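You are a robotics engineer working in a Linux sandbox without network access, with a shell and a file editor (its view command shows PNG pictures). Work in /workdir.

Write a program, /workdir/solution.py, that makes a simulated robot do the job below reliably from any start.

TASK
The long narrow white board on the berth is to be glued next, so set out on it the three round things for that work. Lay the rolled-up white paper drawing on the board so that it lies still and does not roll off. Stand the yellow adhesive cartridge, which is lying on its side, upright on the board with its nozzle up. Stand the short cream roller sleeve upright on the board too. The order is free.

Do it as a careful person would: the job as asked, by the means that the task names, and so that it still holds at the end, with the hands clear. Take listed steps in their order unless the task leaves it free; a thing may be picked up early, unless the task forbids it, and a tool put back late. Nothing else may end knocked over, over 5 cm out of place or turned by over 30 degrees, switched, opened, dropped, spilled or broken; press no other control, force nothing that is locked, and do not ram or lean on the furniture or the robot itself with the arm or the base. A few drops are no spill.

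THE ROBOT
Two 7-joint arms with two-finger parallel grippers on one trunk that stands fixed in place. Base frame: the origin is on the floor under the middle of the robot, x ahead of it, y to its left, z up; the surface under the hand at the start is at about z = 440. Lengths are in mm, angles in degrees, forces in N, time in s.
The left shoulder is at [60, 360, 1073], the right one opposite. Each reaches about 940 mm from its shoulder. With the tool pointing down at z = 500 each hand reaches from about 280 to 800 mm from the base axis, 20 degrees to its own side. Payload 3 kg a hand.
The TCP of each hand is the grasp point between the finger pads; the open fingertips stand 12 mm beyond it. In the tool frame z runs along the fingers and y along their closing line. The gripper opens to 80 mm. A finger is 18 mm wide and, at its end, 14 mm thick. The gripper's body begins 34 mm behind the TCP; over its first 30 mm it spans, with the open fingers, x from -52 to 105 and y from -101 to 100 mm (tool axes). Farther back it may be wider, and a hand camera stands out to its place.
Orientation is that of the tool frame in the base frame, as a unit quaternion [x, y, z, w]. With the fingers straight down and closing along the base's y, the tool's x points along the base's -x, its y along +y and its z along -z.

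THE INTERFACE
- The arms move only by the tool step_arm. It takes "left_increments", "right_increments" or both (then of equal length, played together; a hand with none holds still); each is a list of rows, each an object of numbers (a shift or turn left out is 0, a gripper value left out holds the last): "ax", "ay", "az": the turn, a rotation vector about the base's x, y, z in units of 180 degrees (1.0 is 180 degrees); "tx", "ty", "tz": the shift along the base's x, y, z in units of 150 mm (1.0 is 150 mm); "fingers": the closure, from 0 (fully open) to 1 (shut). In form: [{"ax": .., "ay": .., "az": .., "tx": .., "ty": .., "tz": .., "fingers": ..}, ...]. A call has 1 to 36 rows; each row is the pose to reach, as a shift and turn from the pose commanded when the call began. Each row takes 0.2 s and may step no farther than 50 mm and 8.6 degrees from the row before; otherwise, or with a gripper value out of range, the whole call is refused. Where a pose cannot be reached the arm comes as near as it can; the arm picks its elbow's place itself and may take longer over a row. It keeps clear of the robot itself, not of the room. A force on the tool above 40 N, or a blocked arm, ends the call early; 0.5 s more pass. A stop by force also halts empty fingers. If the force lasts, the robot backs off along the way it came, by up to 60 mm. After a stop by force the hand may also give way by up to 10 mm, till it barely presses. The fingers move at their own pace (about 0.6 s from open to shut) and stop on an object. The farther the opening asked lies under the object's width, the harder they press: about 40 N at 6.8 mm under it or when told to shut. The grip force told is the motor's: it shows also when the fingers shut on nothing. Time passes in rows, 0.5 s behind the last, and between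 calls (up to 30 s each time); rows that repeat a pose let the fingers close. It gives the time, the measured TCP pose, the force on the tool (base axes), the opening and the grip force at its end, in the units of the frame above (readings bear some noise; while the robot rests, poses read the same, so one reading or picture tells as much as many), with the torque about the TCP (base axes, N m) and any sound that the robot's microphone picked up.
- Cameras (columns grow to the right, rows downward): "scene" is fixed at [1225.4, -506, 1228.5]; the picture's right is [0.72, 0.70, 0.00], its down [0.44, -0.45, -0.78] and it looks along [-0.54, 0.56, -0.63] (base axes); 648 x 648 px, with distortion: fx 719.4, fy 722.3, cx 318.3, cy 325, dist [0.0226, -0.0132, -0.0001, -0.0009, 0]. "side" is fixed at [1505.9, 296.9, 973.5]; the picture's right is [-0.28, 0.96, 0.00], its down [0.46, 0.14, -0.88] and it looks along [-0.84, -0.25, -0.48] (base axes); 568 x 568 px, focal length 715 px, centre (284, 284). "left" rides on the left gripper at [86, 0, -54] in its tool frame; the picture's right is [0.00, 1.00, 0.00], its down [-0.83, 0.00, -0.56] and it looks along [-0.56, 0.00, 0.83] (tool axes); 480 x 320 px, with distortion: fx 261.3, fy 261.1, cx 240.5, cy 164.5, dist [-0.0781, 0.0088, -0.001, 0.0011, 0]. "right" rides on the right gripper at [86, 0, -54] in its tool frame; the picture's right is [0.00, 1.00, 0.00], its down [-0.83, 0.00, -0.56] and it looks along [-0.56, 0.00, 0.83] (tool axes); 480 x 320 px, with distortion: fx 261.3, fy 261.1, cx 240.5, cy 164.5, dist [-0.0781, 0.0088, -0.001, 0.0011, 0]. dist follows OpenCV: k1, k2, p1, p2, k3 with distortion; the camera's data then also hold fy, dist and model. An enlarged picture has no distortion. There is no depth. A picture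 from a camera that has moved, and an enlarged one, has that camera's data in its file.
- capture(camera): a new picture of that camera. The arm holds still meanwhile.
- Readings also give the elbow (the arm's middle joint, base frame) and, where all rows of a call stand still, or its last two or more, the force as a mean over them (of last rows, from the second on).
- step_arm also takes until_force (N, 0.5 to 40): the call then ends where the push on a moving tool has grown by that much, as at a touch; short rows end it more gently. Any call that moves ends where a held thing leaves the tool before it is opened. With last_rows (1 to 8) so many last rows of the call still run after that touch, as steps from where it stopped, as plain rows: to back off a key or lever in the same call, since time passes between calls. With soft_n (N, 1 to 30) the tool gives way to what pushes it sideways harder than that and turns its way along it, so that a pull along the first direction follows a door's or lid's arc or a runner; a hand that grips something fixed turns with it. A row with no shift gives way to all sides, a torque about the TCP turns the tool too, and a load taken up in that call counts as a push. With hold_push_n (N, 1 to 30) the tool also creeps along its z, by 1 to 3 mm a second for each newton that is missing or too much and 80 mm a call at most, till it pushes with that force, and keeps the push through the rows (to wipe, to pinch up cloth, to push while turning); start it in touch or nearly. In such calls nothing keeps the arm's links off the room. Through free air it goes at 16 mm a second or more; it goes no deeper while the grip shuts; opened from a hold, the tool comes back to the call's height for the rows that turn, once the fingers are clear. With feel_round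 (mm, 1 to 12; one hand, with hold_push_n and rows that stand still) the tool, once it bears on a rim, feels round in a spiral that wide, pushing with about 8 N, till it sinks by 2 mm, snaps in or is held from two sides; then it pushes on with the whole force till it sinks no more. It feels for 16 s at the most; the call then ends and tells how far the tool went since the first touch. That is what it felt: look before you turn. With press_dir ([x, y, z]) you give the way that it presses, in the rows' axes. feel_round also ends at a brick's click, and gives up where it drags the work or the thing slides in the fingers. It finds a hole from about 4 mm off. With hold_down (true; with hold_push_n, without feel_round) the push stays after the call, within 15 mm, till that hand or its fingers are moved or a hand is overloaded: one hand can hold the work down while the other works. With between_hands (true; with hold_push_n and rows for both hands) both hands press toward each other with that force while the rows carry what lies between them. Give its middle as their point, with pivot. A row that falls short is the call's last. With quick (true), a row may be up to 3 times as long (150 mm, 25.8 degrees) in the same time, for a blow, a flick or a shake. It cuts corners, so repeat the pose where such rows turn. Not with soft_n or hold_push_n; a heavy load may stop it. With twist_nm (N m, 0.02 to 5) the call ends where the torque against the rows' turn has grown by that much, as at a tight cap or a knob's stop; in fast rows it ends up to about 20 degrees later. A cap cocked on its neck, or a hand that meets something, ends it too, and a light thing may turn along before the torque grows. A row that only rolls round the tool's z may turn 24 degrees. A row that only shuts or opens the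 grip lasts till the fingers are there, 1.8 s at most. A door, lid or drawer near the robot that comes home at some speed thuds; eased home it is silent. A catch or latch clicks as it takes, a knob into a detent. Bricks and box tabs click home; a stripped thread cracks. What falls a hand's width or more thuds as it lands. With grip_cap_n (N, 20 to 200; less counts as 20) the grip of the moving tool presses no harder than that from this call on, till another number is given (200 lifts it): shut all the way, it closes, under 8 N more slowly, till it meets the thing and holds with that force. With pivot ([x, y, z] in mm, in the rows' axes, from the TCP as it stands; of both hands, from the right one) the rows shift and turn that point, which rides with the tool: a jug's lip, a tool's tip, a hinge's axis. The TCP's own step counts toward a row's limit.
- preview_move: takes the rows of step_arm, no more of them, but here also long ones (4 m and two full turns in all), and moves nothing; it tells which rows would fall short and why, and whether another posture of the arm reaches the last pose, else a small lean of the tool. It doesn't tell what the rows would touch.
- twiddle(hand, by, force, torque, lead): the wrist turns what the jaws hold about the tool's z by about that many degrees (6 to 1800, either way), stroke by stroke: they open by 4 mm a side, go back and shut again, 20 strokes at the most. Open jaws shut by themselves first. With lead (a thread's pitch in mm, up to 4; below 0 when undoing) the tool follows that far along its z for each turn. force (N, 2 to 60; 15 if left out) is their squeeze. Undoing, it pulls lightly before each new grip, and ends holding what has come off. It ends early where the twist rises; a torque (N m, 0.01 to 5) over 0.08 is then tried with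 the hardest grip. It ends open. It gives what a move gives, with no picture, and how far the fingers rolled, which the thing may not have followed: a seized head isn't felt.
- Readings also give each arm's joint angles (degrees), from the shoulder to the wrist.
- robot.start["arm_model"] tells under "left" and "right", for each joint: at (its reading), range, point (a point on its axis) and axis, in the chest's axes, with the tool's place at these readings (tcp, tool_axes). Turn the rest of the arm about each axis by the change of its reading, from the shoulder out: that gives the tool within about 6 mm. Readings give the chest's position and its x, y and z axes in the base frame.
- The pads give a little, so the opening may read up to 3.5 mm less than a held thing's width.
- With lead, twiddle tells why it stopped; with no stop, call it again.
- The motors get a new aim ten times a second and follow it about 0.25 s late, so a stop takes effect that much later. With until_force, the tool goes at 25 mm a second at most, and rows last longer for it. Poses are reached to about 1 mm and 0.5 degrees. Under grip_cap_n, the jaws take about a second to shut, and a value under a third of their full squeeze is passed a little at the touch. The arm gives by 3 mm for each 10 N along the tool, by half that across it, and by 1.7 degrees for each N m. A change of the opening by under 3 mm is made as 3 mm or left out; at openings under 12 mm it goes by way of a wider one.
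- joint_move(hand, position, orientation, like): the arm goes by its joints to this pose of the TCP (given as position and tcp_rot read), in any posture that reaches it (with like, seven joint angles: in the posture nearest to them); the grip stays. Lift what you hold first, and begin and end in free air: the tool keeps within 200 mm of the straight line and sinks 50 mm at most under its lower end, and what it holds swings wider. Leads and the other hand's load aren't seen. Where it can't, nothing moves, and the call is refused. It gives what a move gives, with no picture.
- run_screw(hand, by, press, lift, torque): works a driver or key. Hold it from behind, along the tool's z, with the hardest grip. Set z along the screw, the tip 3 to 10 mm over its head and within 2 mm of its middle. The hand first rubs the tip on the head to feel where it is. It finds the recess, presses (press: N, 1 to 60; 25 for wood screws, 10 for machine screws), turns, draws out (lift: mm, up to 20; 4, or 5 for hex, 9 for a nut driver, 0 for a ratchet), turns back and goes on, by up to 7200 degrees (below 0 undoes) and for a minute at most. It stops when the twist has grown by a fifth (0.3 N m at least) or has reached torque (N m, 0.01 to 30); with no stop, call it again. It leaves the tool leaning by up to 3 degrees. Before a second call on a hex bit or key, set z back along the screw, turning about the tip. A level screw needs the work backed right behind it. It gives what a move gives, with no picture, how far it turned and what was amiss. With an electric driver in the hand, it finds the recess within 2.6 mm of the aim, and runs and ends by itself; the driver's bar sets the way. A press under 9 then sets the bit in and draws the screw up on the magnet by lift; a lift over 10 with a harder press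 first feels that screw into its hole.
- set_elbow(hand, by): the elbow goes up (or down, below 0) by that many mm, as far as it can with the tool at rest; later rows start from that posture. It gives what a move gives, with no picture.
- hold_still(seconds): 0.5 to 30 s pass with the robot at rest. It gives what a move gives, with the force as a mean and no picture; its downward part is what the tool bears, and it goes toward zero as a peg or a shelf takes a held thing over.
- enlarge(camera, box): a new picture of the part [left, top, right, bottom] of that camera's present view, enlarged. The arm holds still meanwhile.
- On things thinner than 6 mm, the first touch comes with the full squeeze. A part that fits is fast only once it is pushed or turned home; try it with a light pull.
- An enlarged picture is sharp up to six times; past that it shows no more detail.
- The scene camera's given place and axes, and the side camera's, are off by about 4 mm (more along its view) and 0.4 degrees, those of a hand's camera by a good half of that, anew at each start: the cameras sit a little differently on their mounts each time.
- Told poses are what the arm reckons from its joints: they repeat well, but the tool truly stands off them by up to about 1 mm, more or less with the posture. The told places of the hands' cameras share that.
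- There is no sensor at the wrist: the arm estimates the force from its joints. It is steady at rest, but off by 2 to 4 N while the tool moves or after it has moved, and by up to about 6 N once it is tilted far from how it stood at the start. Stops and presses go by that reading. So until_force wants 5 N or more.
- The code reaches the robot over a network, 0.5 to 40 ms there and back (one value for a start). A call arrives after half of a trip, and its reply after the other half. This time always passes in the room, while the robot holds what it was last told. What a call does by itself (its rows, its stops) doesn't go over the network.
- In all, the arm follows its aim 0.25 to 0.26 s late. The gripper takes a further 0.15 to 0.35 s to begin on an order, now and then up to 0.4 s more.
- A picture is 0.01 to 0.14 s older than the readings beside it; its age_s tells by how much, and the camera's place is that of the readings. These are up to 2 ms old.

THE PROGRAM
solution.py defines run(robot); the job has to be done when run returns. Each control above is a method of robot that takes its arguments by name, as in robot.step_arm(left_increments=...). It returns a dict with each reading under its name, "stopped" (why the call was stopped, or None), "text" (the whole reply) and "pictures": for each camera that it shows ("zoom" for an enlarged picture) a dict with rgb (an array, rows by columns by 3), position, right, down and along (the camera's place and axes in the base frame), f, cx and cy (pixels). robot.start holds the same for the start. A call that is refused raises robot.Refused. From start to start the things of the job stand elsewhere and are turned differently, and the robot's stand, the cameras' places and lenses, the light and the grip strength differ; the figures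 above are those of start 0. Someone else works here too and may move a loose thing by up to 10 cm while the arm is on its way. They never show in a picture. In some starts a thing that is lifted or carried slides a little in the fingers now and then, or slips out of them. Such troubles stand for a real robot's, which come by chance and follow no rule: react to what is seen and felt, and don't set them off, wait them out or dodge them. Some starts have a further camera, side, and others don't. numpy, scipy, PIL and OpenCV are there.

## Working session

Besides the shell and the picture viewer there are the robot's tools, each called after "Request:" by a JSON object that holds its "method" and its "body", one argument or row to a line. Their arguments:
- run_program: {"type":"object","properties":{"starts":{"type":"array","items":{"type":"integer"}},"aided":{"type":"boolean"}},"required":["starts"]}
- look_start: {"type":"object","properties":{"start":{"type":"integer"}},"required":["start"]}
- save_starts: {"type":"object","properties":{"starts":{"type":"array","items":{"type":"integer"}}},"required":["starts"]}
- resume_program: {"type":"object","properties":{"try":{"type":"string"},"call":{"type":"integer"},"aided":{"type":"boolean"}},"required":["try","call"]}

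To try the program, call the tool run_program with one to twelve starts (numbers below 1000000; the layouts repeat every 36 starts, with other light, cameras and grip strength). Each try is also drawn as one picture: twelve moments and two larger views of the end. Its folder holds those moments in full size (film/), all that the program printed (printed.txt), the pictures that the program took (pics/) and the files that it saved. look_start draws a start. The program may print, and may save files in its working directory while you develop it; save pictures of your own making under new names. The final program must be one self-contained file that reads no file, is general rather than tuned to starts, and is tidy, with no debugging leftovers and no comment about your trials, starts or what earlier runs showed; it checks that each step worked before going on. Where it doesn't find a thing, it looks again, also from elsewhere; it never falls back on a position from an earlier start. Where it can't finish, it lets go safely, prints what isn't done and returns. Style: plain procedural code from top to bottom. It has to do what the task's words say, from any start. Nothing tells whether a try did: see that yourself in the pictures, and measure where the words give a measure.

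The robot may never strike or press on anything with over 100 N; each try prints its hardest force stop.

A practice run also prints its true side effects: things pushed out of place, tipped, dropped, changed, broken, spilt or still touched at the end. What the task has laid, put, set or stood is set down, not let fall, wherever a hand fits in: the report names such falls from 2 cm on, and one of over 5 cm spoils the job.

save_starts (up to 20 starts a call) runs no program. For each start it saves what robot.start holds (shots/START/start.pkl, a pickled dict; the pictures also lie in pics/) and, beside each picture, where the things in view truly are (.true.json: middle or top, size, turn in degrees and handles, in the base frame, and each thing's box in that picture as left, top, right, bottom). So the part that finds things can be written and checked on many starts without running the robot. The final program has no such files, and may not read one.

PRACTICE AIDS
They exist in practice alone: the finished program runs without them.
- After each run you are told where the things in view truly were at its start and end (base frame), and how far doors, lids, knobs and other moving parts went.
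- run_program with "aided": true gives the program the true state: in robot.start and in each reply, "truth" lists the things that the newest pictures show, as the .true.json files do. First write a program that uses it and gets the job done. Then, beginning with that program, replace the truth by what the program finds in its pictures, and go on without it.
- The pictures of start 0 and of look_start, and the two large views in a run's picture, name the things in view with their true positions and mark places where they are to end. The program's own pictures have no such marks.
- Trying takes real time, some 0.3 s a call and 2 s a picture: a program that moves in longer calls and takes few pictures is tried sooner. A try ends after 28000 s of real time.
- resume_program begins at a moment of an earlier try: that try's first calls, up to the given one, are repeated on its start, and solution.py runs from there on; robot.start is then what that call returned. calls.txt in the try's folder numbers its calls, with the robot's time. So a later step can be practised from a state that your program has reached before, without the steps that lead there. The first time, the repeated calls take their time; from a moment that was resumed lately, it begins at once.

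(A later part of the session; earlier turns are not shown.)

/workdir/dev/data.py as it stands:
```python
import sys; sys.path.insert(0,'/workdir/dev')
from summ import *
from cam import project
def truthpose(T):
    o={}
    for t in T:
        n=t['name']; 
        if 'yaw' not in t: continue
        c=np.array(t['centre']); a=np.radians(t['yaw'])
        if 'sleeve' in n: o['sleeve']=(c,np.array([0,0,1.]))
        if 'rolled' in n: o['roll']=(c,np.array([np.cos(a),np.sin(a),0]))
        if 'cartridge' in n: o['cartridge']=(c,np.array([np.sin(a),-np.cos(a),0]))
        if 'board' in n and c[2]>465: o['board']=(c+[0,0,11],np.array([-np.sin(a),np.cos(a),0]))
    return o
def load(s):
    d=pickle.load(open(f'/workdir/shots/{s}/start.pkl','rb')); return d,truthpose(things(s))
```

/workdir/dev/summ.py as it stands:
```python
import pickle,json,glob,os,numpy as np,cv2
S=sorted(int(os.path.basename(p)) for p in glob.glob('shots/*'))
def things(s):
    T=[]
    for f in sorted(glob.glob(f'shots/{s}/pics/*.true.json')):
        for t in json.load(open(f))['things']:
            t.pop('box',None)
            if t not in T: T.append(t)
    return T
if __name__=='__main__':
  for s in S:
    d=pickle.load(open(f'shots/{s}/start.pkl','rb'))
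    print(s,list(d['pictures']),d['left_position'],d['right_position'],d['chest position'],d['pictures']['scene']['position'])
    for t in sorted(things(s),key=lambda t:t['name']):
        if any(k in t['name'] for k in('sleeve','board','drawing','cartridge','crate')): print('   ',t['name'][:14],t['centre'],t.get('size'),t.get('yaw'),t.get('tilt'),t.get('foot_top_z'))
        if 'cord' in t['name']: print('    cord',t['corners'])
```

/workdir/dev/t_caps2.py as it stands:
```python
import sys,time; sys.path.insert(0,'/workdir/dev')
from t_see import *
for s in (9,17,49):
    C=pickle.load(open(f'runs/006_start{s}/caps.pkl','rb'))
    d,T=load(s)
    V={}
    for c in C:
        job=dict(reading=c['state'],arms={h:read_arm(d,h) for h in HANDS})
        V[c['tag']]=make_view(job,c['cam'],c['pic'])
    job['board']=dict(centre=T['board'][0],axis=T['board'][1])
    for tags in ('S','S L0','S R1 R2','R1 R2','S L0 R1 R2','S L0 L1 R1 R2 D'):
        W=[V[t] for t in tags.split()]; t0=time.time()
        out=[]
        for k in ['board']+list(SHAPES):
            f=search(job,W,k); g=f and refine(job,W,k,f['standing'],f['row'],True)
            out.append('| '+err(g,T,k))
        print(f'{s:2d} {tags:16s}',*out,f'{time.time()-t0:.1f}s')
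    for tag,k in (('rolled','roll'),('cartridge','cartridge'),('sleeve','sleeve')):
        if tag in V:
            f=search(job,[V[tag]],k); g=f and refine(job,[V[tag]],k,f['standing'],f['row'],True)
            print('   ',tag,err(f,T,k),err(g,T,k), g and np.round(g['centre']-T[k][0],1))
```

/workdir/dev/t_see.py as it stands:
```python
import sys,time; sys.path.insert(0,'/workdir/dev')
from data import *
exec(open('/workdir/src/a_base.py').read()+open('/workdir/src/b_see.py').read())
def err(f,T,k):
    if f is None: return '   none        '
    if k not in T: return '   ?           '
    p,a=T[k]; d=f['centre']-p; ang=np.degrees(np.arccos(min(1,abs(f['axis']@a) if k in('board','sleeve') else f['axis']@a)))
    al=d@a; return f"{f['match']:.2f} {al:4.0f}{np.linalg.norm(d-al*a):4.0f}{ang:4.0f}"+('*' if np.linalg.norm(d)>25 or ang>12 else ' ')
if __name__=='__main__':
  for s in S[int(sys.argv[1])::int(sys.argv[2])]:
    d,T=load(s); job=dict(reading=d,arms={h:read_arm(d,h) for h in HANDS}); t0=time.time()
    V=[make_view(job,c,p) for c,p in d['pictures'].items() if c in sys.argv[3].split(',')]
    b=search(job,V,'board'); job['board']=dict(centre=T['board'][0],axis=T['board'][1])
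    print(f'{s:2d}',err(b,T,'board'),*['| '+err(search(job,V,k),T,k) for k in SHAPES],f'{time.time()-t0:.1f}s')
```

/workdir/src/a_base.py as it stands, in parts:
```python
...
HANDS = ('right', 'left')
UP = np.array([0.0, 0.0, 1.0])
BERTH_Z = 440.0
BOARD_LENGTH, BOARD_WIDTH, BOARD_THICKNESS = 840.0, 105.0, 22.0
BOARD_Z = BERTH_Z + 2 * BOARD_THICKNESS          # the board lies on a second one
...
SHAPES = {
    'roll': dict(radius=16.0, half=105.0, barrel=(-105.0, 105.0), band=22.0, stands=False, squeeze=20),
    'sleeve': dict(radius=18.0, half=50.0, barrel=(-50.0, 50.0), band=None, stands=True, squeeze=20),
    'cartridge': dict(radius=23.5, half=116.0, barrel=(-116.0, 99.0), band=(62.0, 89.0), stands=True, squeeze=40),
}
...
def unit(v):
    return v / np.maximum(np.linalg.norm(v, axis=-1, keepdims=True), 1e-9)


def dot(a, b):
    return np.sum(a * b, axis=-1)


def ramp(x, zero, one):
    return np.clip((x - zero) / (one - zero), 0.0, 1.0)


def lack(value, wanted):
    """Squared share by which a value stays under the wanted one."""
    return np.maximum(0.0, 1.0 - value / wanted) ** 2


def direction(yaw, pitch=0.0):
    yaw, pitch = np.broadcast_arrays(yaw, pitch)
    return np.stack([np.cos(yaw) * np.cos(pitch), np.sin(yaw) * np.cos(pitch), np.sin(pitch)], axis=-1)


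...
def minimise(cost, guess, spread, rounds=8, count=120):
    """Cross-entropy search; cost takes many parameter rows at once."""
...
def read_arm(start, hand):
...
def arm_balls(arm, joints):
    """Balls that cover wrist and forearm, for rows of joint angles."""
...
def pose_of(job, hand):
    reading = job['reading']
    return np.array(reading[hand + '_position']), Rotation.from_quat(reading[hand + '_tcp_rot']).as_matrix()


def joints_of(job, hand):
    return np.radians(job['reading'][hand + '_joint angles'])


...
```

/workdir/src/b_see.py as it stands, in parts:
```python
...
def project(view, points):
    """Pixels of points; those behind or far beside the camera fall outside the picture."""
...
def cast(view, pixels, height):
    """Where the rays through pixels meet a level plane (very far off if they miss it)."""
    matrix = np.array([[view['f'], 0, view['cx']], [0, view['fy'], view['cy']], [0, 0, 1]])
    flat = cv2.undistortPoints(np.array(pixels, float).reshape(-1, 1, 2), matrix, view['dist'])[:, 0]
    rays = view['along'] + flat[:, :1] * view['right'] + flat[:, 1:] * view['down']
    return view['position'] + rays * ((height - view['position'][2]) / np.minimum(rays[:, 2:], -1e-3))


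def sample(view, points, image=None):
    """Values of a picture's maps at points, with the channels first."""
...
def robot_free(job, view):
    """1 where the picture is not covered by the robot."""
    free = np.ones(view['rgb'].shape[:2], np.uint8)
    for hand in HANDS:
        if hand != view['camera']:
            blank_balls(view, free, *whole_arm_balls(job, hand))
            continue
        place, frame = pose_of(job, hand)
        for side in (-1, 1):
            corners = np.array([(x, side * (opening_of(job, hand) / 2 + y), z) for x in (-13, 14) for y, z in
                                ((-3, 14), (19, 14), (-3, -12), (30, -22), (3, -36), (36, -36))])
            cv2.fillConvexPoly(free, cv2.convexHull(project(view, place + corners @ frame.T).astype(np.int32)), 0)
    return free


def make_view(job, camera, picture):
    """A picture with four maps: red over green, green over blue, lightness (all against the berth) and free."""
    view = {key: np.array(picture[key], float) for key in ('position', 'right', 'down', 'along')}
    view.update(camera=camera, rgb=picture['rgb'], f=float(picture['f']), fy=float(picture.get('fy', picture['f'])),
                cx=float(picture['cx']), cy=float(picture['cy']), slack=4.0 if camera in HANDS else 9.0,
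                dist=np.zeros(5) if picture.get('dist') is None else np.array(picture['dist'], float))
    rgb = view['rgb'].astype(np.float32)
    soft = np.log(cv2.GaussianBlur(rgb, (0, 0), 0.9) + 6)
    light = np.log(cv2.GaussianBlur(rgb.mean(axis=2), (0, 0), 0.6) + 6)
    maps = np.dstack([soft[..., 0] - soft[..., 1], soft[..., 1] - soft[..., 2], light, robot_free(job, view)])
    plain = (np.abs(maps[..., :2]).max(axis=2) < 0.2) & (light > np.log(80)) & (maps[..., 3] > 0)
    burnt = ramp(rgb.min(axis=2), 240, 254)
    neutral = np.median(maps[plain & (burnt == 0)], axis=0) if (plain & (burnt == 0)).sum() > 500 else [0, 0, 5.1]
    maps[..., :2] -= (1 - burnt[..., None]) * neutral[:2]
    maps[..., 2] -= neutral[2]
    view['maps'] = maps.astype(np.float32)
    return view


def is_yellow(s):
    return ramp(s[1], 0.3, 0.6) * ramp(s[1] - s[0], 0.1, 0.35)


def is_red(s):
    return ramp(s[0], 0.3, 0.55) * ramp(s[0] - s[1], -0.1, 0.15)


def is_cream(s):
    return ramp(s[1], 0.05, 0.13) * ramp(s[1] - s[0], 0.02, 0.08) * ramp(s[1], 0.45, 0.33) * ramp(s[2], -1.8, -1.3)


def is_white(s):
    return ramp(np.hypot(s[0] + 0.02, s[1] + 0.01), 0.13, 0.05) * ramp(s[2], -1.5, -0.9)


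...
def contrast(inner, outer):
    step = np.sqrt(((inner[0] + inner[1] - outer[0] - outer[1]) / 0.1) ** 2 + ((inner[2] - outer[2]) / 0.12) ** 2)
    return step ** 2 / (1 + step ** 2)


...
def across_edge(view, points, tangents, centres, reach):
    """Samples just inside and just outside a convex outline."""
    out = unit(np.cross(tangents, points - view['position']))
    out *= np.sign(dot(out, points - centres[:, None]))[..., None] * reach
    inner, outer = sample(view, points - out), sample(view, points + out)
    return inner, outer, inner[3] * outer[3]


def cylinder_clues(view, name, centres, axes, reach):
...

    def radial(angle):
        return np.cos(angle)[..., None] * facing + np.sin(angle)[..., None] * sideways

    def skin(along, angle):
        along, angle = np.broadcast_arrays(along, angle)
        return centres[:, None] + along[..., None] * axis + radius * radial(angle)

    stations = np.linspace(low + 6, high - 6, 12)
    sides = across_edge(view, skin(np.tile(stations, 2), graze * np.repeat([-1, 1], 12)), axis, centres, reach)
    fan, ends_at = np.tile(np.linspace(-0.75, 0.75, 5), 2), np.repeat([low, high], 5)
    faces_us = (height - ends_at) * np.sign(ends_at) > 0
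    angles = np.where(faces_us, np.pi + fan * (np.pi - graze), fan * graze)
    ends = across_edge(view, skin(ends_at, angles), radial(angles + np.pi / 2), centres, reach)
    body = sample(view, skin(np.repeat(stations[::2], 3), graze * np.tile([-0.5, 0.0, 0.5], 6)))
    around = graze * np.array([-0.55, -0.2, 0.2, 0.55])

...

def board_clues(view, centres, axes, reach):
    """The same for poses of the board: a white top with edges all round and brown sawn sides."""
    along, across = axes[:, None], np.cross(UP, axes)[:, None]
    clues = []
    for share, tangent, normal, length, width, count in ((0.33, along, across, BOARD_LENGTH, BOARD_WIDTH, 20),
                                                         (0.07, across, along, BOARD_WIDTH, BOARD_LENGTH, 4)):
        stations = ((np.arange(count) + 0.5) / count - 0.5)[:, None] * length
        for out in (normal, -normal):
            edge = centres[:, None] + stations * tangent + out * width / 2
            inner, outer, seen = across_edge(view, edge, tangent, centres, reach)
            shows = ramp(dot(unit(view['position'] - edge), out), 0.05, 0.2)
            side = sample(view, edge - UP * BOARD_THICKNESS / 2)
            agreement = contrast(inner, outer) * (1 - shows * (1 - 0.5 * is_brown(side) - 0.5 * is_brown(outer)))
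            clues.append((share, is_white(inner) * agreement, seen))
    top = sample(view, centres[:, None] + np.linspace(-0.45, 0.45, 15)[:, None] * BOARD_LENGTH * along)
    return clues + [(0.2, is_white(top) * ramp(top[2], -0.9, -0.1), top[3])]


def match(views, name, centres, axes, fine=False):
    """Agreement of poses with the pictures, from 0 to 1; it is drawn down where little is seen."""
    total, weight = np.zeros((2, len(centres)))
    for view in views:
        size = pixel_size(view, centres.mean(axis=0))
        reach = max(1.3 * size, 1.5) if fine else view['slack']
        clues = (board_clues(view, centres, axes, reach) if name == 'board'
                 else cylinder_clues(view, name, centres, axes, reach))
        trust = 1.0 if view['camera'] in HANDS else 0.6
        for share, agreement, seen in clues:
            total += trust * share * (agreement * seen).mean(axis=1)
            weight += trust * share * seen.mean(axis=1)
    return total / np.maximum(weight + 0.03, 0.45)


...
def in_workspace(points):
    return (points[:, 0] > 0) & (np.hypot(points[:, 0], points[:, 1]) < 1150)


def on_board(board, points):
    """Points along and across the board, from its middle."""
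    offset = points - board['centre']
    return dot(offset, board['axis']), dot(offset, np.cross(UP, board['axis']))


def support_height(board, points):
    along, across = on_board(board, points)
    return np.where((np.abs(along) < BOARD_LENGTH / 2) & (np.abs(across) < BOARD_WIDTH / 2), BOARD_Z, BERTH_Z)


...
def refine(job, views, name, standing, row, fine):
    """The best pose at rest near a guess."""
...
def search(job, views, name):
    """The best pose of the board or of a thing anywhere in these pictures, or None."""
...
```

```bash
cd /workdir && cat > dev/draw.py <<'EOF'
import numpy as np, cv2
def draw_cyl(G,im,view,name,c,a,col,scale=1):
    S=G['SHAPES'][name]; u=np.cross(a,[0.3,0.2,0.93]); u/=np.linalg.norm(u); v=np.cross(a,u)
    t=np.linspace(0,2*np.pi,40); ring=S['radius']*(np.cos(t)[:,None]*u+np.sin(t)[:,None]*v)
    pts=[]
    for h in S['barrel']:
        p=(G['project'](view,c+h*a+ring)+0.5)*scale-0.5; pts.append(p); cv2.polylines(im,[np.round(p*8).astype(np.int32)],True,col,1,cv2.LINE_AA,3)
    cv2.polylines(im,[cv2.convexHull(np.round(np.vstack(pts)*8).astype(np.int32))],True,col,1,cv2.LINE_AA,3)
def draw_board(G,im,view,b,col,scale=1):
    a=b['axis']; n=np.cross([0,0,1],a); t=np.linspace(-420,420,30)[:,None]
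    P=np.vstack([b['centre']+t*a+52.5*n,(b['centre']+t*a-52.5*n)[::-1]])
    P=P[(P-view['position'])@view['along']>30]
    p=(G['project'](view,P)+0.5)*scale-0.5; cv2.polylines(im,[np.round(p*8).astype(np.int32)],True,col,1,cv2.LINE_AA,3)
EOF
cat > dev/t_caps3.py <<'EOF'
import sys,time; sys.path.insert(0,'/workdir/dev')
from t_see import *
from draw import *
rows=[]
for s,tag,k in ((9,'sleeve','sleeve'),(17,'sleeve','sleeve'),(17,'rolled','roll'),(49,'rolled','roll')):
    C=pickle.load(open(f'runs/006_start{s}/caps.pkl','rb'))
    d,T=load(s); c=[c for c in C if c['tag']==tag][0]
    job=dict(reading=c['state'],arms={h:read_arm(d,h) for h in HANDS},board=dict(centre=T['board'][0],axis=T['board'][1]))
    v=make_view(job,c['cam'],c['pic']); f=search(job,[v],k); g=refine(job,[v],k,f['standing'],f['row'],True)
    im=v['rgb'].copy(); draw_cyl(globals(),im,v,k,*T[k],(0,255,0)); draw_cyl(globals(),im,v,k,g['centre'],g['axis'],(255,0,0))
    m=np.moveaxis(v['maps'],2,0)
    a=np.clip(np.dstack([m[0]*400+128,m[1]*400+128,m[2]*0+128]),0,255).astype(np.uint8)
    b=(np.dstack([(is_cream if k=='sleeve' else is_white)(m)]*3)*255).astype(np.uint8)
    rows.append(np.hstack([im,a,b]))
cv2.imwrite('out/a.png',np.vstack(rows)[...,::-1])
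EOF
python3 dev/t_caps3.py
```

```text
(no output)
```

View /workdir/out/a.png

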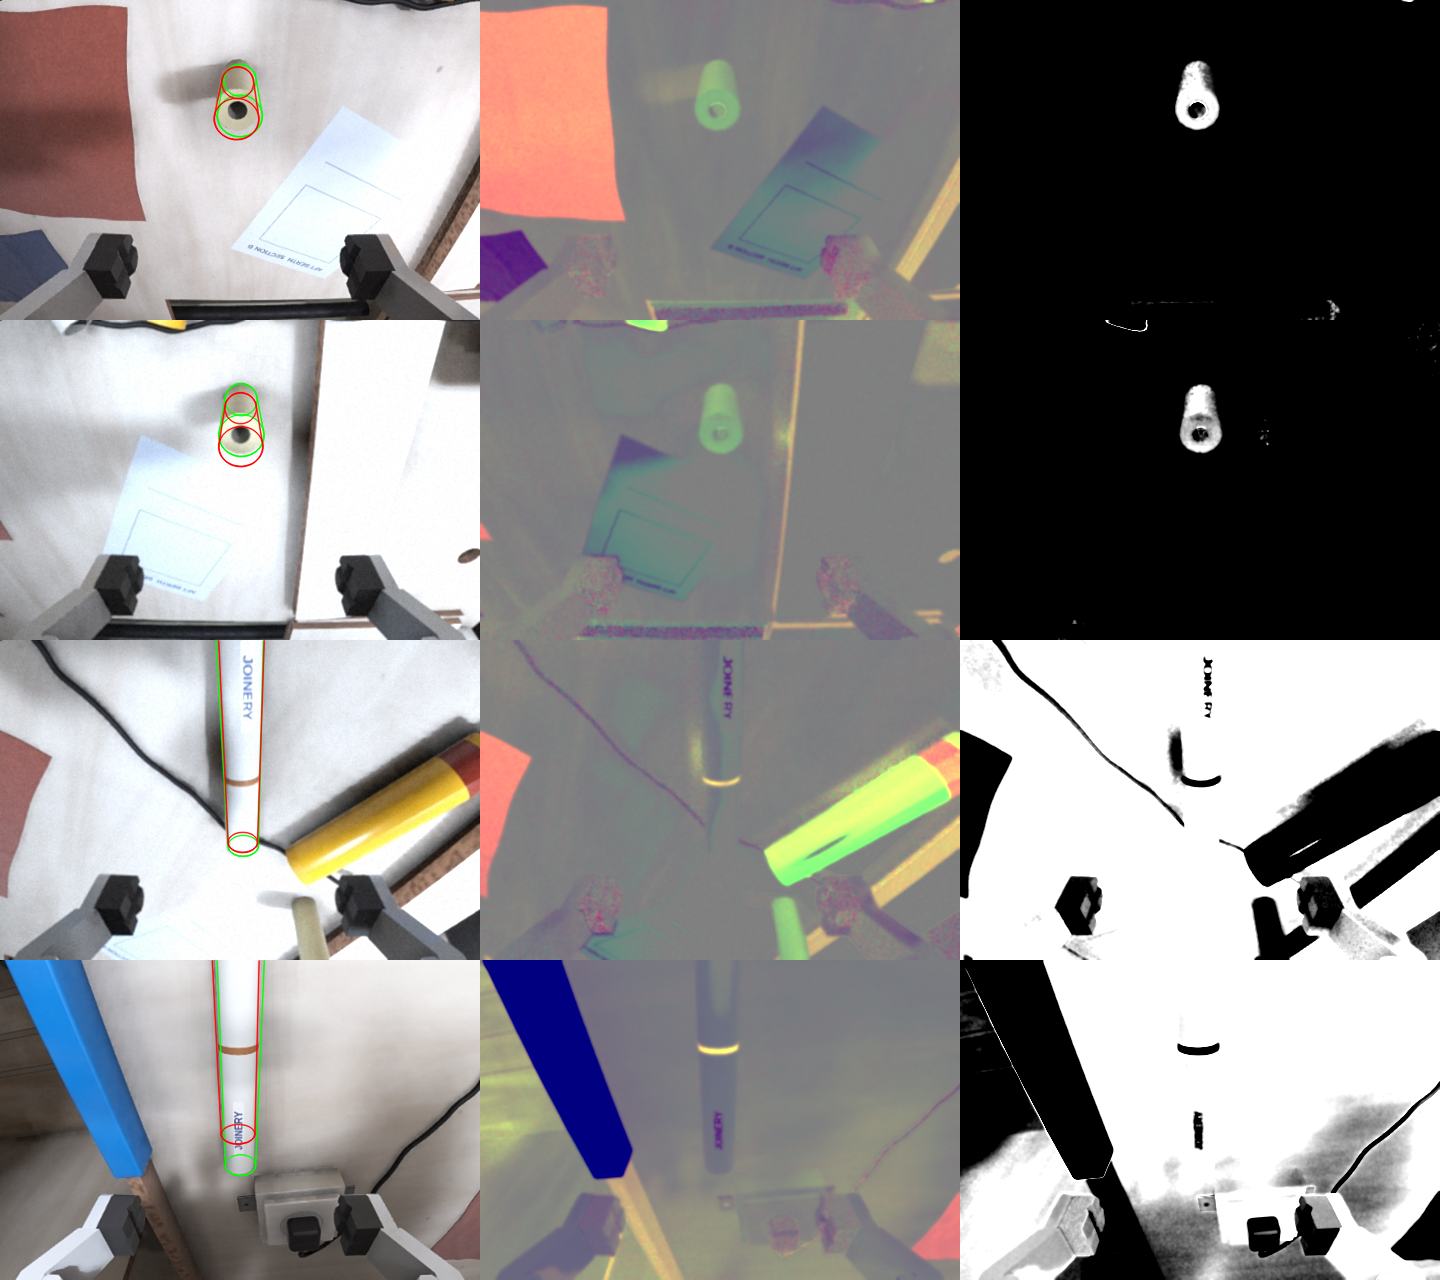

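```bash
cd /workdir && python3 - <<'EOF'
import re
s=open('src/b_see.py').read()
s=s.replace('''    """Samples just inside and just outside a convex outline."""
    out = unit(np.cross(tangents, points - view['position']))
    out *= np.sign(dot(out, points - centres[:, None]))[..., None] * reach
''','''    """Samples inside and outside a convex outline, at mixed distances so that the fit peaks smoothly."""
    out = unit(np.cross(tangents, points - view['position']))
    mixed = reach * np.sqrt(0.1 + 0.9 * (np.arange(points.shape[1]) * 0.382 % 1))
    out *= (np.sign(dot(out, points - centres[:, None])) * mixed)[..., None]
''')
s=s.replace("slack=4.0 if camera in HANDS else 9.0","slack=6.0 if camera in HANDS else 12.0")
old=s[s.index("    stations = np.linspace(low + 6"):s.index("def board_clues")]
new='''    def flanks(stations):
        angles = graze * np.repeat([-1, 1], len(stations))
        return across_edge(view, skin(np.tile(stations, 2), angles), axis, centres, reach)

    stations = np.linspace(low + 6, high - 6, 16)
    sides = flanks(stations)
    fan, ends_at = np.tile(np.linspace(-0.75, 0.75, 8), 2), np.repeat([low, high], 8)
    faces_us = (height - ends_at) * np.sign(ends_at) > 0
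    angles = np.where(faces_us, np.pi + fan * (np.pi - graze), fan * graze)
    ends = across_edge(view, skin(ends_at, angles), radial(angles + np.pi / 2), centres, reach)
    body = sample(view, skin(np.repeat(stations[::3], 3), graze * np.tile([-0.5, 0.0, 0.5], 6)))
    around = graze * np.array([-0.55, -0.2, 0.2, 0.55])

    if name == 'sleeve':
        end = centres[:, None] + np.sign(height)[..., None] * high * axis
        bore = sample(view, end + np.linspace(-0.6, 0.6, 7)[:, None] * radius * sideways)
        shows = ramp((np.abs(height) - high) / np.linalg.norm(beside, axis=1, keepdims=True), 0.2, 0.5)
        hole = ramp(bore[2].max(axis=1) - bore[2][:, 1:-1].min(axis=1), 0.15, 0.6)[:, None]
        clues = [(share, ramp(is_cream(inner) - is_cream(outer), 0.0, 0.7), seen)
                 for share, (inner, outer, seen) in ((0.4, sides), (0.3, ends))]
        return clues + [(0.15, is_cream(body), body[3]), (0.15, hole, shows * bore[3].min(axis=1, keepdims=True))]
    if name == 'cartridge':
        clues = [(share, np.maximum(is_yellow(inner), is_red(inner)) * (1 - is_yellow(outer)), seen)
                 for share, (inner, outer, seen) in ((0.45, sides), (0.1, ends))]
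        clues.append((0.2, np.maximum(is_yellow(body), is_red(body)), body[3]))
        for share, edge, way in ((0.2, shape['band'][0], 1), (0.05, shape['band'][1], -1)):
            steps = way * min(reach, 9) * np.array([0.5, 1.0, 0.35, 0.75])
            red, yellow = sample(view, skin(edge + steps, around)), sample(view, skin(edge - steps, around))
            clues.append((share, is_red(red) * is_yellow(yellow), red[3] * yellow[3]))
        return clues
    beyond = flanks(np.array([low - 32, low - 24, low - 16, high + 16, high + 24, high + 32]))
    clues = [(0.45, is_white(sides[0]) * contrast(*sides[:2]), sides[2]), (0.1, contrast(*ends[:2]), ends[2]),
             (0.1, 1 - contrast(*beyond[:2]), beyond[2]), (0.08, is_white(body), body[3])]
    shifts = np.r_[-reach - 6, reach + 6, np.arange(-(reach // 4), reach // 4 + 1) * 3]
    band = np.stack([sample(view, skin(shape['band'] + shift, around)) for shift in shifts], axis=1)
    warmth = band[0] + band[1]
    stripe = ramp(warmth[2:].max(axis=0) - warmth[:2].max(axis=0), 0.03, 0.22)
    return clues + [(0.27, stripe * is_white(band[:, 0]) * is_white(band[:, 1]), band[3].min(axis=0))]


'''
s=s.replace(old,new)
s=s.replace("reach = max(1.3 * size, 1.5) if fine else view['slack']","reach = max(2.5 * size, 3.0) if fine else view['slack']")
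s=s.replace("return total / np.maximum(weight + 0.03, 0.45)","return (total + 0.05) / (weight + 0.18)")
s=s.replace("for x in (-13, 14) for y, z in\n                                ((-3, 14), (19, 14), (-3, -12), (30, -22), (3, -36), (36, -36))])","for x in (-11, 11) for y, z in\n                                ((-2, 13), (17, 13), (-2, -12), (28, -22), (3, -36), (34, -36))])")
open('src/b_see.py','w').write(s)
EOF
python3 dev/t_caps2.py; (python3 dev/t_see.py 0 2 scene,left,right > out/e0.txt & python3 dev/t_see.py 1 2 scene,left,right > out/e1.txt; wait; sort -n out/e0.txt out/e1.txt)
```

```text
 9 S                | 0.69  -23   7   0  | 0.71   -4   8   8  | 0.81    0  12   0  | 0.77   19   1   0  0.6s
 9 S L0             | 0.62  -10   2   0  | 0.71   -4   8   8  | 0.78    0   5   0  | 0.76   -1   3   1  1.1s
 9 S R1 R2          | 0.75  -12   4   1  | 0.72   -4   6   3  | 0.75    0   5   0  | 0.81   -1   2   0  1.5s
 9 R1 R2            | 0.80   -5   1   0  | 0.70   -4   3   3  | 0.77    0   5   0  | 0.84   -1   3   0  0.9s
 9 S L0 R1 R2       | 0.71  -10   2   0  | 0.72   -4   6   3  | 0.78    0   4   0  | 0.83   -1   3   0  2.0s
 9 S L0 L1 R1 R2 D  | 0.69   -9   1   0  | 0.68   -0   6   5  | 0.77    0   4   0  | 0.76   -1   3   1  3.9s
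    rolled 0.80    1   1   0  0.76    5   0   2  [0.2 4.5 0. ]
    cartridge 0.87    2   1   1  0.87    1   1   1  [-1.5 -0.8  0.5]
    sleeve 0.75    0   4   0  0.74    0   5   0  [-4.4 -1.9  0. ]
17 S                | 0.68   -3  13   0  | 0.66  -25  16   3* | 0.79    0  18   0  | 0.71   -1  20   0  1.1s
17 S L0             | 0.57   -3  13   0  | 0.70   -6  15  18* | 0.74    0   6   0  | 0.68   -4   5   1  1.1s
17 S R1 R2          | 0.61   -2   1   0  | 0.71   -3   6   2  | 0.64  -32 438  90* | 0.66   -2   1   0  1.8s
17 R1 R2            | 0.73  -21   0   0  | 0.75   -2   4   3  | 0.79    0   1   0  | 0.79   -2   1   0  0.9s
17 S L0 R1 R2       | 0.61   -1   1   0  | 0.72   -0   4   6  | 0.68    0   4   0  | 0.67   -3   4   1  2.1s
17 S L0 L1 R1 R2 D  | 0.61   -1   2   0  | 0.73    1   4   6  | 0.68    0   3   0  | 0.68   -3   4   2  3.5s
    rolled 0.75    5   8   2  0.74    5   7   1  [ 4.2  2.2 -7.3]
    cartridge 0.82   -1   3   1  0.79   -3   1   1  [ 2.6 -1.4  0.5]
    sleeve 0.77    0   0   0  0.72    0   3   0  [ 3.1 -0.3  0. ]
49 S                | 0.56  133   3   0* | 0.71   -6   3   1  | 0.69  -32 380  90* | 0.80   -1   6   1  0.7s
49 S L0             | 0.61  147   2   0* | 0.74   -1   1   0  | 0.69    0   6   0  | 0.84   -0   8   4  1.0s
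49 S R1 R2          | 0.56  133   3   0* | 0.76   -5   4   1  | 0.69  -32 380  90* | 0.78   -1   5   1  1.4s
49 R1 R2            | 0.58 -448 565  86* | 0.73   -3   5   1  |    none         |    none         0.5s
49 S L0 R1 R2       | 0.61  147   2   0* | 0.70   -3   4   0  | 0.69    0   6   0  | 0.82   -0   8   4  2.0s
49 S L0 L1 R1 R2 D  | 0.66  137   2   0* | 0.73   -2   1   1  | 0.68    0   6   0  | 0.77    0   5   2  3.1s
    rolled 0.72    5   4   3  0.70    3   4   1  [-4.9 -0.5  0.5]
 0 0.70   -7   4   1  | 0.54  375 122 126* | 0.78    0   5   0  | 0.71    5   1   3  1.5s
 1 0.71    2   1   0  | 0.69    1   3   2  | 0.85    0   1   0  | 0.76   -3   2   0  1.5s
 2 0.71    6   1   0  | 0.79    0   1   2  | 0.86    0   3   0  | 0.81   -1   2   1  1.4s
 3 0.72   -1   3   0  | 0.73    6   3   1  | 0.82    0   5   0  | 0.81    2   4   1  1.4s
 4 0.61    0   1   0  | 0.72   -3  12   1  | 0.84    0   3   0  | 0.73   -2   3   0  1.6s
 5 0.67   -5   0   0  | 0.76    0   1   1  | 0.88    0   2   0  | 0.84   -1   3   0  1.5s
 6 0.75   17   1   0  | 0.70    2   4   0  | 0.78    0   1   0  | 0.60  -13   3   2  1.3s
 7 0.58 -30441263  14* | 0.69   10   3  13* | 0.80    0  15   0  | 0.73   25   2   2  1.4s
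 8 0.66    3   3   0  | 0.79   -2   8   2  | 0.85    0   3   0  | 0.82    2   5   0  1.5s
 9 0.70   65   0   0* | 0.72   -4  13   5  | 0.83    0   6   0  | 0.78   17   2   1  1.4s
10 0.65   -4   3   0  | 0.74   -5  10   2  | 0.80    0   4   0  | 0.75    1   1   0  1.4s
11 0.56    3   0   1  | 0.74  -10   6   1  | 0.81    0   3   0  | 0.64   -2   1   1  1.4s
12 0.73   10   1   0  | 0.72   -7   3   1  | 0.83    0   3   0  | 0.65    7   2   1  1.4s
13 0.79    3   2   0  | 0.73   10  21  13* | 0.85    0   1   0  | 0.81   -2   3   1  1.4s
14 0.67  113   0   0* | 0.72   -2   6   3  | 0.83    0   1   0  | 0.71   -5   1   1  1.7s
15 0.74   -4   0   0  | 0.78    9   5   3  | 0.85    0   4   0  | 0.81   -2   3   1  1.5s
16 0.65   -2   0   0  | 0.76   -9   5   1  | 0.83    0   2   0  | 0.82    2   2   3  1.5s
17 0.61   -1   5   0  | 0.68  -17  17   6  | 0.72  -32 443  90* | 0.68   -1   9   3  1.4s
18 0.69   -5   2   0  | 0.76   -2   4   5  | 0.85    0   1   0  | 0.86    3   3   2  2.0s
19 0.68   -5   1   0  | 0.68    7   1   1  | 0.80    0   1   0  | 0.78    3   4   2  1.3s
21 0.71   -4   1   0  | 0.65   -3   4   4  | 0.83    0   1   0  | 0.70   -2   3   2  1.4s
22 0.62   -3   0   0  | 0.68   -2  11   4  | 0.79    0   4   0  | 0.76    3   1   0  1.4s
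23 0.74    5   2   0  | 0.73    5   6   4  | 0.78    0   3   0  | 0.65   -1   1   2  1.4s
25 0.70   -1   3   0  | 0.72   -0   8   5  | 0.86    0   2   0  | 0.73   -2   2   2  1.4s
26 0.61   -1   1   0  | 0.73   -4   6   2  | 0.71    0   7   0  | 0.70   -4   3   5  2.0s
27 0.73   -8   1   0  | 0.64  -24  10   0* | 0.78    0   2   0  | 0.78   21   6   2  1.4s
28 0.68    3   0   1  | 0.75   -1   7   4  | 0.78    0   2   0  | 0.71   -1   2   1  1.3s
30 0.65   -1   0   0  | 0.73  -12   9   1  | 0.84    0   2   0  | 0.76    4   3   1  1.4s
31 0.59    6   1   0  | 0.73    7   8   2  | 0.87    0   2   0  | 0.61    4   7   1  1.4s
32 0.51  272   1   0* | 0.49   37 481 137* | 0.70    0   3   0  | 0.79    4   8   3  1.4s
33 0.66   -5   2   0  | 0.71    0   9   4  | 0.84    0   2   0  | 0.74   12   4   0  1.5s
34 0.62  554 471  85* | 0.68   15  18   0  | 0.71    0   2   0  | 0.74    5   6   3  1.7s
35 0.59    4   1   0  | 0.69   -4   2   9  | 0.78    0   3   0  | 0.80   -3   7   4  1.9s
36 0.65    6   0   0  | 0.68    6  10   1  | 0.82    0   3   0  | 0.73   -2   3   0  1.3s
43 0.52 -294  15   0* | 0.70    0   8   5  | 0.68    0   4   0  | 0.58   -3   6   8  1.4s
49 0.69  153   1   0* | 0.73   -8   4   1  | 0.70  -32 378  90* | 0.79   -2   2   1  1.3s
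56 0.63    3   0   0  | 0.74   -4   9   2  | 0.85    0   3   0  | 0.68   -0   1   1  1.3s
60 0.64    7   1   0  | 0.71   -5   6   1  | 0.85    0   1   0  | 0.72   -1   1   0  1.4s
```

```bash
cd /workdir && cat > src/c_room.py <<'EOF'
# ---------------------------------------------------------------- what is in the way

GRID_CORNER, GRID_STEP, GRID_SHAPE = np.array([50.0, -750.0, BERTH_Z + 4]), 10.0, (105, 175, 70)


def cord_map(view):
    """Two maps: nearness to a thin dark line, and whether such a line could be seen there."""
    light, free = view['maps'][..., 2], view['maps'][..., 3]
    behind = cv2.morphologyEx(light, cv2.MORPH_CLOSE, np.ones((15, 15)))
    line = (behind - light > 0.55) & (light < -0.8) & (view['maps'][..., 0] < 0.15) & (free > 0)
    distance = cv2.distanceTransform((~line).astype(np.uint8), cv2.DIST_L2, 3)
    return np.dstack([1 / (1 + (distance / 7) ** 2), ramp(behind, -1.2, -0.7) * free]).astype(np.float32), line


def cord_points(rows, lengths):
    """Points of cords that leave the berth at x, y toward a yaw and hang with a given radius of bend."""
    bend = np.abs(rows[:, 3:]) + 1e-3
    run, rise = bend * np.arcsinh(lengths / bend), np.hypot(bend, np.maximum(lengths, 0)) - bend
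    foot = np.c_[rows[:, :2], np.full(len(rows), BERTH_Z + 3)]
    return foot[:, None] + run[..., None] * direction(rows[:, 2])[:, None] + rise[..., None] * UP


def find_cord(views):
    """Points along a cord that hangs down to the berth; none if no such cord shows."""
    maps, lines = zip(*[cord_map(view) for view in views])

    def cost(rows):
        points = cord_points(rows, np.linspace(0, 600, 30))
        near, seen = np.stack([sample(view, points, image) for view, image in zip(views, maps)], axis=1)
        agreement = (near * seen).sum(axis=0) / (seen.sum(axis=0) + 0.7)
        return -agreement.mean(axis=1)

    feet = np.vstack([cast(view, np.argwhere(line)[::5, ::-1], BERTH_Z + 3) for view, line in zip(views, lines)
                      if line.any()] + [np.array([[500.0, 0.0, BERTH_Z]])])
    feet = np.unique(np.round(feet[in_workspace(feet), :2] / 16), axis=0) * 16
    on_line = np.stack([sample(view, np.c_[feet, np.full(len(feet), BERTH_Z + 3)], image)
                        for view, image in zip(views, maps)], axis=1)
    feet = feet[np.argsort(-(on_line[0] * on_line[1]).sum(axis=0) / (on_line[1].sum(axis=0) + 0.7))[:250]]
    rows = np.array([(*foot, yaw, bend) for foot in feet
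                     for yaw in np.radians(np.arange(0, 360, 10)) for bend in (120, 200)])
    values = np.concatenate([cost(part) for part in np.array_split(rows, 10)])
    row, value = min((minimise(cost, rows[index], [15, 15, 0.1, 30], rounds=10) for index in np.argsort(values)[:6]),
                     key=lambda fit: fit[1])
    return cord_points(row[None], np.arange(-40, 1000, 5.0))[0] if value < -0.3 else np.zeros((0, 3))


def clutter_map(view):
    """Three maps: not the bare berth, dark, and seen."""
    s = np.moveaxis(view['maps'], 2, 0)
    dark = ramp(s[2], -0.75, -1.15)
    coloured = ramp(np.maximum(np.abs(s[0]), np.abs(s[1])), 0.22, 0.35)
    box = np.ones((5, 5))
    return np.dstack([cv2.dilate(np.maximum(dark, coloured), box), cv2.dilate(dark, box),
                      s[3] * (1 - is_yellow(s))]).astype(np.float32)


def distance_grid(filled):
    if not filled.any():
        return np.full(GRID_SHAPE, 1000.0, np.float32)
    return (ndimage.distance_transform_edt(~filled) * GRID_STEP).astype(np.float32)


def map_room(job, views):
    """Distance grids for the hanging cord and for whatever no picture shows to be bare berth.

    Clutter is taken to reach 70 mm up, and 130 mm where it is dark like the crate.
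    """
    job['cord'] = find_cord(views)
    cells = np.round((job['cord'] - GRID_CORNER) / GRID_STEP).astype(int)
    filled = np.zeros(GRID_SHAPE, bool)
    filled[tuple(cells[((cells >= 0) & (cells < GRID_SHAPE)).all(axis=1)].T)] = True
    job['cord grid'] = distance_grid(filled)

    points = GRID_CORNER + GRID_STEP * np.moveaxis(np.indices((*GRID_SHAPE[:2], 13), np.float32), 0, -1)
    odd, dark, seen = np.zeros((3, *points.shape[:-1]))
    for view in views:
        values = sample(view, points, clutter_map(view))
        odd, dark, seen = odd + values[0] * values[2], dark + values[1] * values[2], seen + values[2]
    clutter = (np.where(points[..., 2] < BERTH_Z + 70, odd, dark) > 0.75 * seen) & (seen > 0.9)
    clutter &= ground_gap(job['board'], points + 30 * UP * (support_height(job['board'], points) < BOARD_Z)[..., None]) > 12
    clutter &= support_height(job['board'], points) < BOARD_Z
    for pose in job['things'].values():
        clutter &= thing_gap(pose, points) > 14
    filled = np.zeros(GRID_SHAPE, bool)
    filled[..., :13] = clutter
    job['clutter grid'] = distance_grid(filled)


def grid_gap(grid, points):
    cells = np.moveaxis((points - GRID_CORNER) / GRID_STEP, -1, 0)
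    return ndimage.map_coordinates(grid, cells, order=1, mode='nearest') - 3


def box_gap(*beyond):
    """Distance to a box, from how far points lie beyond each pair of its faces."""
    return np.sqrt(sum(np.maximum(part, 0) ** 2 for part in beyond)) + np.minimum(np.maximum.reduce(beyond), 0)


def ground_gap(board, points):
    along, across = on_board(board, points)
    return np.minimum(points[..., 2] - BERTH_Z, box_gap(np.abs(along) - BOARD_LENGTH / 2,
                                                        np.abs(across) - BOARD_WIDTH / 2, points[..., 2] - BOARD_Z))


def thing_gap(pose, points):
    offset, shape = points - pose['centre'], SHAPES[pose['name']]
    along = dot(offset, pose['axis'])
    return box_gap(np.abs(along) - shape['half'],
                   np.sqrt(np.maximum(dot(offset, offset) - along ** 2, 0)) - shape['radius'])


def robot_gap(job, hand, points):
    """Distance to the other arm and to the plate that the arms stand on."""
    gap = box_gap(points[..., 0] - 170, np.abs(points[..., 1]) - 480, np.abs(points[..., 2] - 710) - 30)
    other = HANDS[hand == 'right']
    place, frame = pose_of(job, other)
    centres, radii = arm_balls(job['arms'][other], joints_of(job, other)[None])
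    for centre, radius in [(place - 80 * frame[:, 2], 110.0), *zip(centres[0, 1:], radii[1:] + 10)]:
        gap = np.minimum(gap, np.linalg.norm(points - centre, axis=-1) - radius)
    return gap


def crowding(job, hand, centres, radii, skip=None):
    """A cost for sets of balls: 0 with room to spare, 1 to 3 at a touch. The thing named in skip is left out."""
    def worst(gaps, wanted):
        return lack((gaps - radii).min(axis=-1), wanted)

    cost = 2 * worst(grid_gap(job['cord grid'], centres), 35) + worst(grid_gap(job['clutter grid'], centres), 18)
    for name, pose in job['things'].items():
        if name != skip:
            cost += 3 * worst(thing_gap(pose, centres), 35)
    return cost + 2 * worst(robot_gap(job, hand, centres), 40)


EOF
cat > dev/t_room.py <<'EOF'
import sys,time; sys.path.insert(0,'/workdir/dev')
from t_see import *
exec(open('/workdir/src/c_room.py').read())
def hmap(job):
    f=job['clutter grid'][...,:14]==0
    h=(f*(np.arange(14)+1)).max(axis=2)
    im=cv2.applyColorMap((h*18).astype(np.uint8),cv2.COLORMAP_JET)[...,::-1].copy(); im[h==0]=255
    im=cv2.resize(im,None,fx=3,fy=3,interpolation=cv2.INTER_NEAREST)
    px=lambda P:np.round((np.atleast_2d(P)[:,[1,0]]-GRID_CORNER[[1,0]])/10*3+1).astype(np.int32)
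    b=job['board']; a=b['axis']; n=np.cross(UP,a)
    cv2.polylines(im,[px(np.array([b['centre']+a*420*i+n*52*j for i,j in((1,1),(1,-1),(-1,-1),(-1,1))]))],True,(0,0,0))
    if len(job['cord']): cv2.polylines(im,[px(job['cord'])],False,(255,0,255),2)
    for p in job['things'].values(): cv2.polylines(im,[px(np.array([p['centre']+p['axis']*SHAPES[p['name']]['half']*i for i in(-1,1)]))],False,(0,160,0),8)
    return cv2.copyMakeBorder(im,0,5,0,0,0)
if __name__=='__main__':
  rows=[]
  for s in (9,17,49):
    C=pickle.load(open(f'runs/006_start{s}/caps.pkl','rb'))
    d,T=load(s); V={}
    for c in C:
        job=dict(reading=c['state'],arms={h:read_arm(d,h) for h in HANDS})
        V[c['tag']]=make_view(job,c['cam'],c['pic'])
    job['board']=dict(centre=T['board'][0],axis=T['board'][1]); job['things']={k:dict(name=k,centre=T[k][0],axis=T[k][1]) for k in SHAPES}
    t0=time.time(); map_room(job,[V[t] for t in 'S L0 L1 R1 R2'.split()]); print(time.time()-t0)
    ims=[hmap(job)]
    for t in ('S','L0'):
        im=V[t]['rgb'].copy()
        for p in project(V[t],job['cord'][::4]): cv2.circle(im,(int(p[0]),int(p[1])),2,(255,0,255),-1)
        ims.append(cv2.resize(im,(im.shape[1]*320//im.shape[0],320)))
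    rows.append(np.hstack(ims))
  cv2.imwrite('out/a.png',np.vstack(rows)[...,::-1])
EOF
python3 dev/t_room.py
```

```text
0.6849367618560791
0.6989889144897461
0.6884257793426514
```

View /workdir/out/a.png

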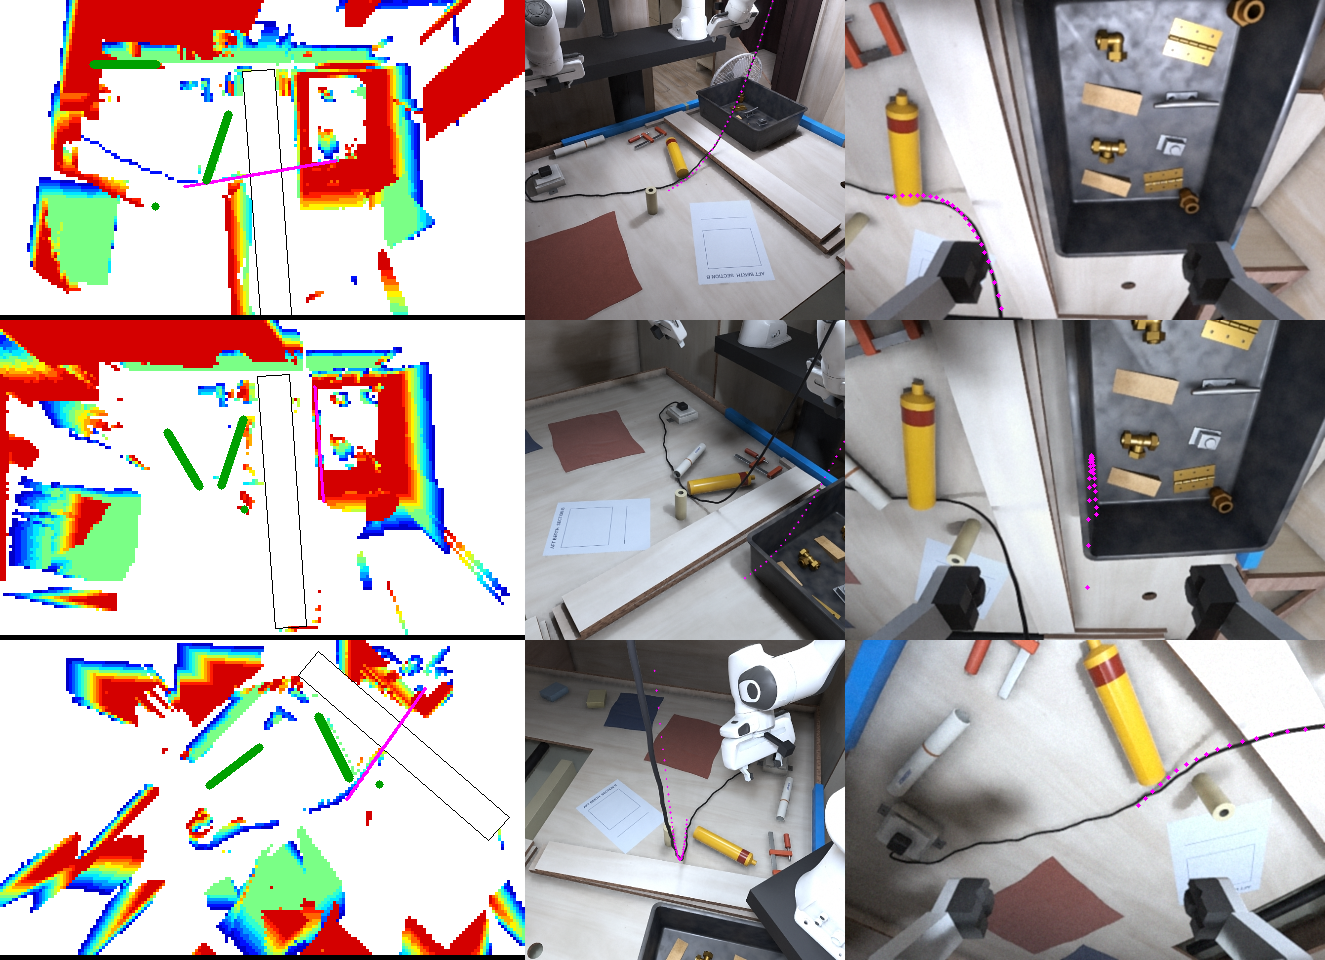

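```bash
cd /workdir && cat > dev/t_line.py <<'EOF'
import sys,time; sys.path.insert(0,'/workdir/dev')
from t_room import *
rows=[]
for s in (9,17,49):
    C=pickle.load(open(f'runs/006_start{s}/caps.pkl','rb'))
    d,T=load(s); V={}
    for c in C:
        job=dict(reading=c['state'],arms={h:read_arm(d,h) for h in HANDS})
        V[c['tag']]=make_view(job,c['cam'],c['pic'])
    ims=[]
    for t in ('S','L0','R2'):
        m,line=cord_map(V[t]); im=V[t]['rgb'].copy(); im[m[...,1]<0.5]=im[m[...,1]<0.5]//2+[0,0,80]; im[line]=(255,0,0)
        ims.append(cv2.resize(im,(im.shape[1]*360//im.shape[0],360)))
    rows.append(np.hstack(ims))
cv2.imwrite('out/a.png',np.vstack(rows)[...,::-1])
EOF
python3 dev/t_line.py; python3 - <<'EOF'
import sys; sys.path.insert(0,'/workdir/dev')
import os; os.chdir('/workdir')
from summ import *
for s in (0,1,9,17,13):
  for t in things(s):
    if 'cord' in t['name']: print(s,t)
EOF
```

```text
0 {'name': 'work light cord', 'centre': [585.0, 75.0, 799.0], 'corners': [[650.0, 330.0, 1003.0], [570.0, 443.0, 1596.0], [352.0, -516.0, 481.0], [422.0, -525.0, 445.0]], 'top_z': 1596.0}
1 {'name': 'work light cord', 'centre': [576.0, 23.0, 796.0], 'corners': [[570.0, 393.0, 1596.0], [570.0, 393.0, 1596.0], [352.0, -566.0, 482.0], [420.0, -578.0, 445.0]], 'top_z': 1596.0}
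9 {'name': 'work light cord', 'centre': [626.0, 25.0, 796.0], 'corners': [[620.0, 393.0, 1596.0], [620.0, 393.0, 1596.0], [402.0, -566.0, 482.0], [470.0, -578.0, 445.0]], 'top_z': 1596.0}
17 {'name': 'work light cord', 'centre': [557.0, 75.0, 795.0], 'corners': [[570.0, 443.0, 1596.0], [570.0, 443.0, 1596.0], [353.0, -516.0, 481.0], [422.0, -522.0, 445.0]], 'top_z': 1596.0}
13 {'name': 'work light cord', 'centre': [414.0, 447.0, 795.0], 'corners': [[161.0, 716.0, 1596.0], [161.0, 716.0, 1596.0], [684.0, -116.0, 482.0], [741.0, -76.0, 445.0]], 'top_z': 1596.0}
```

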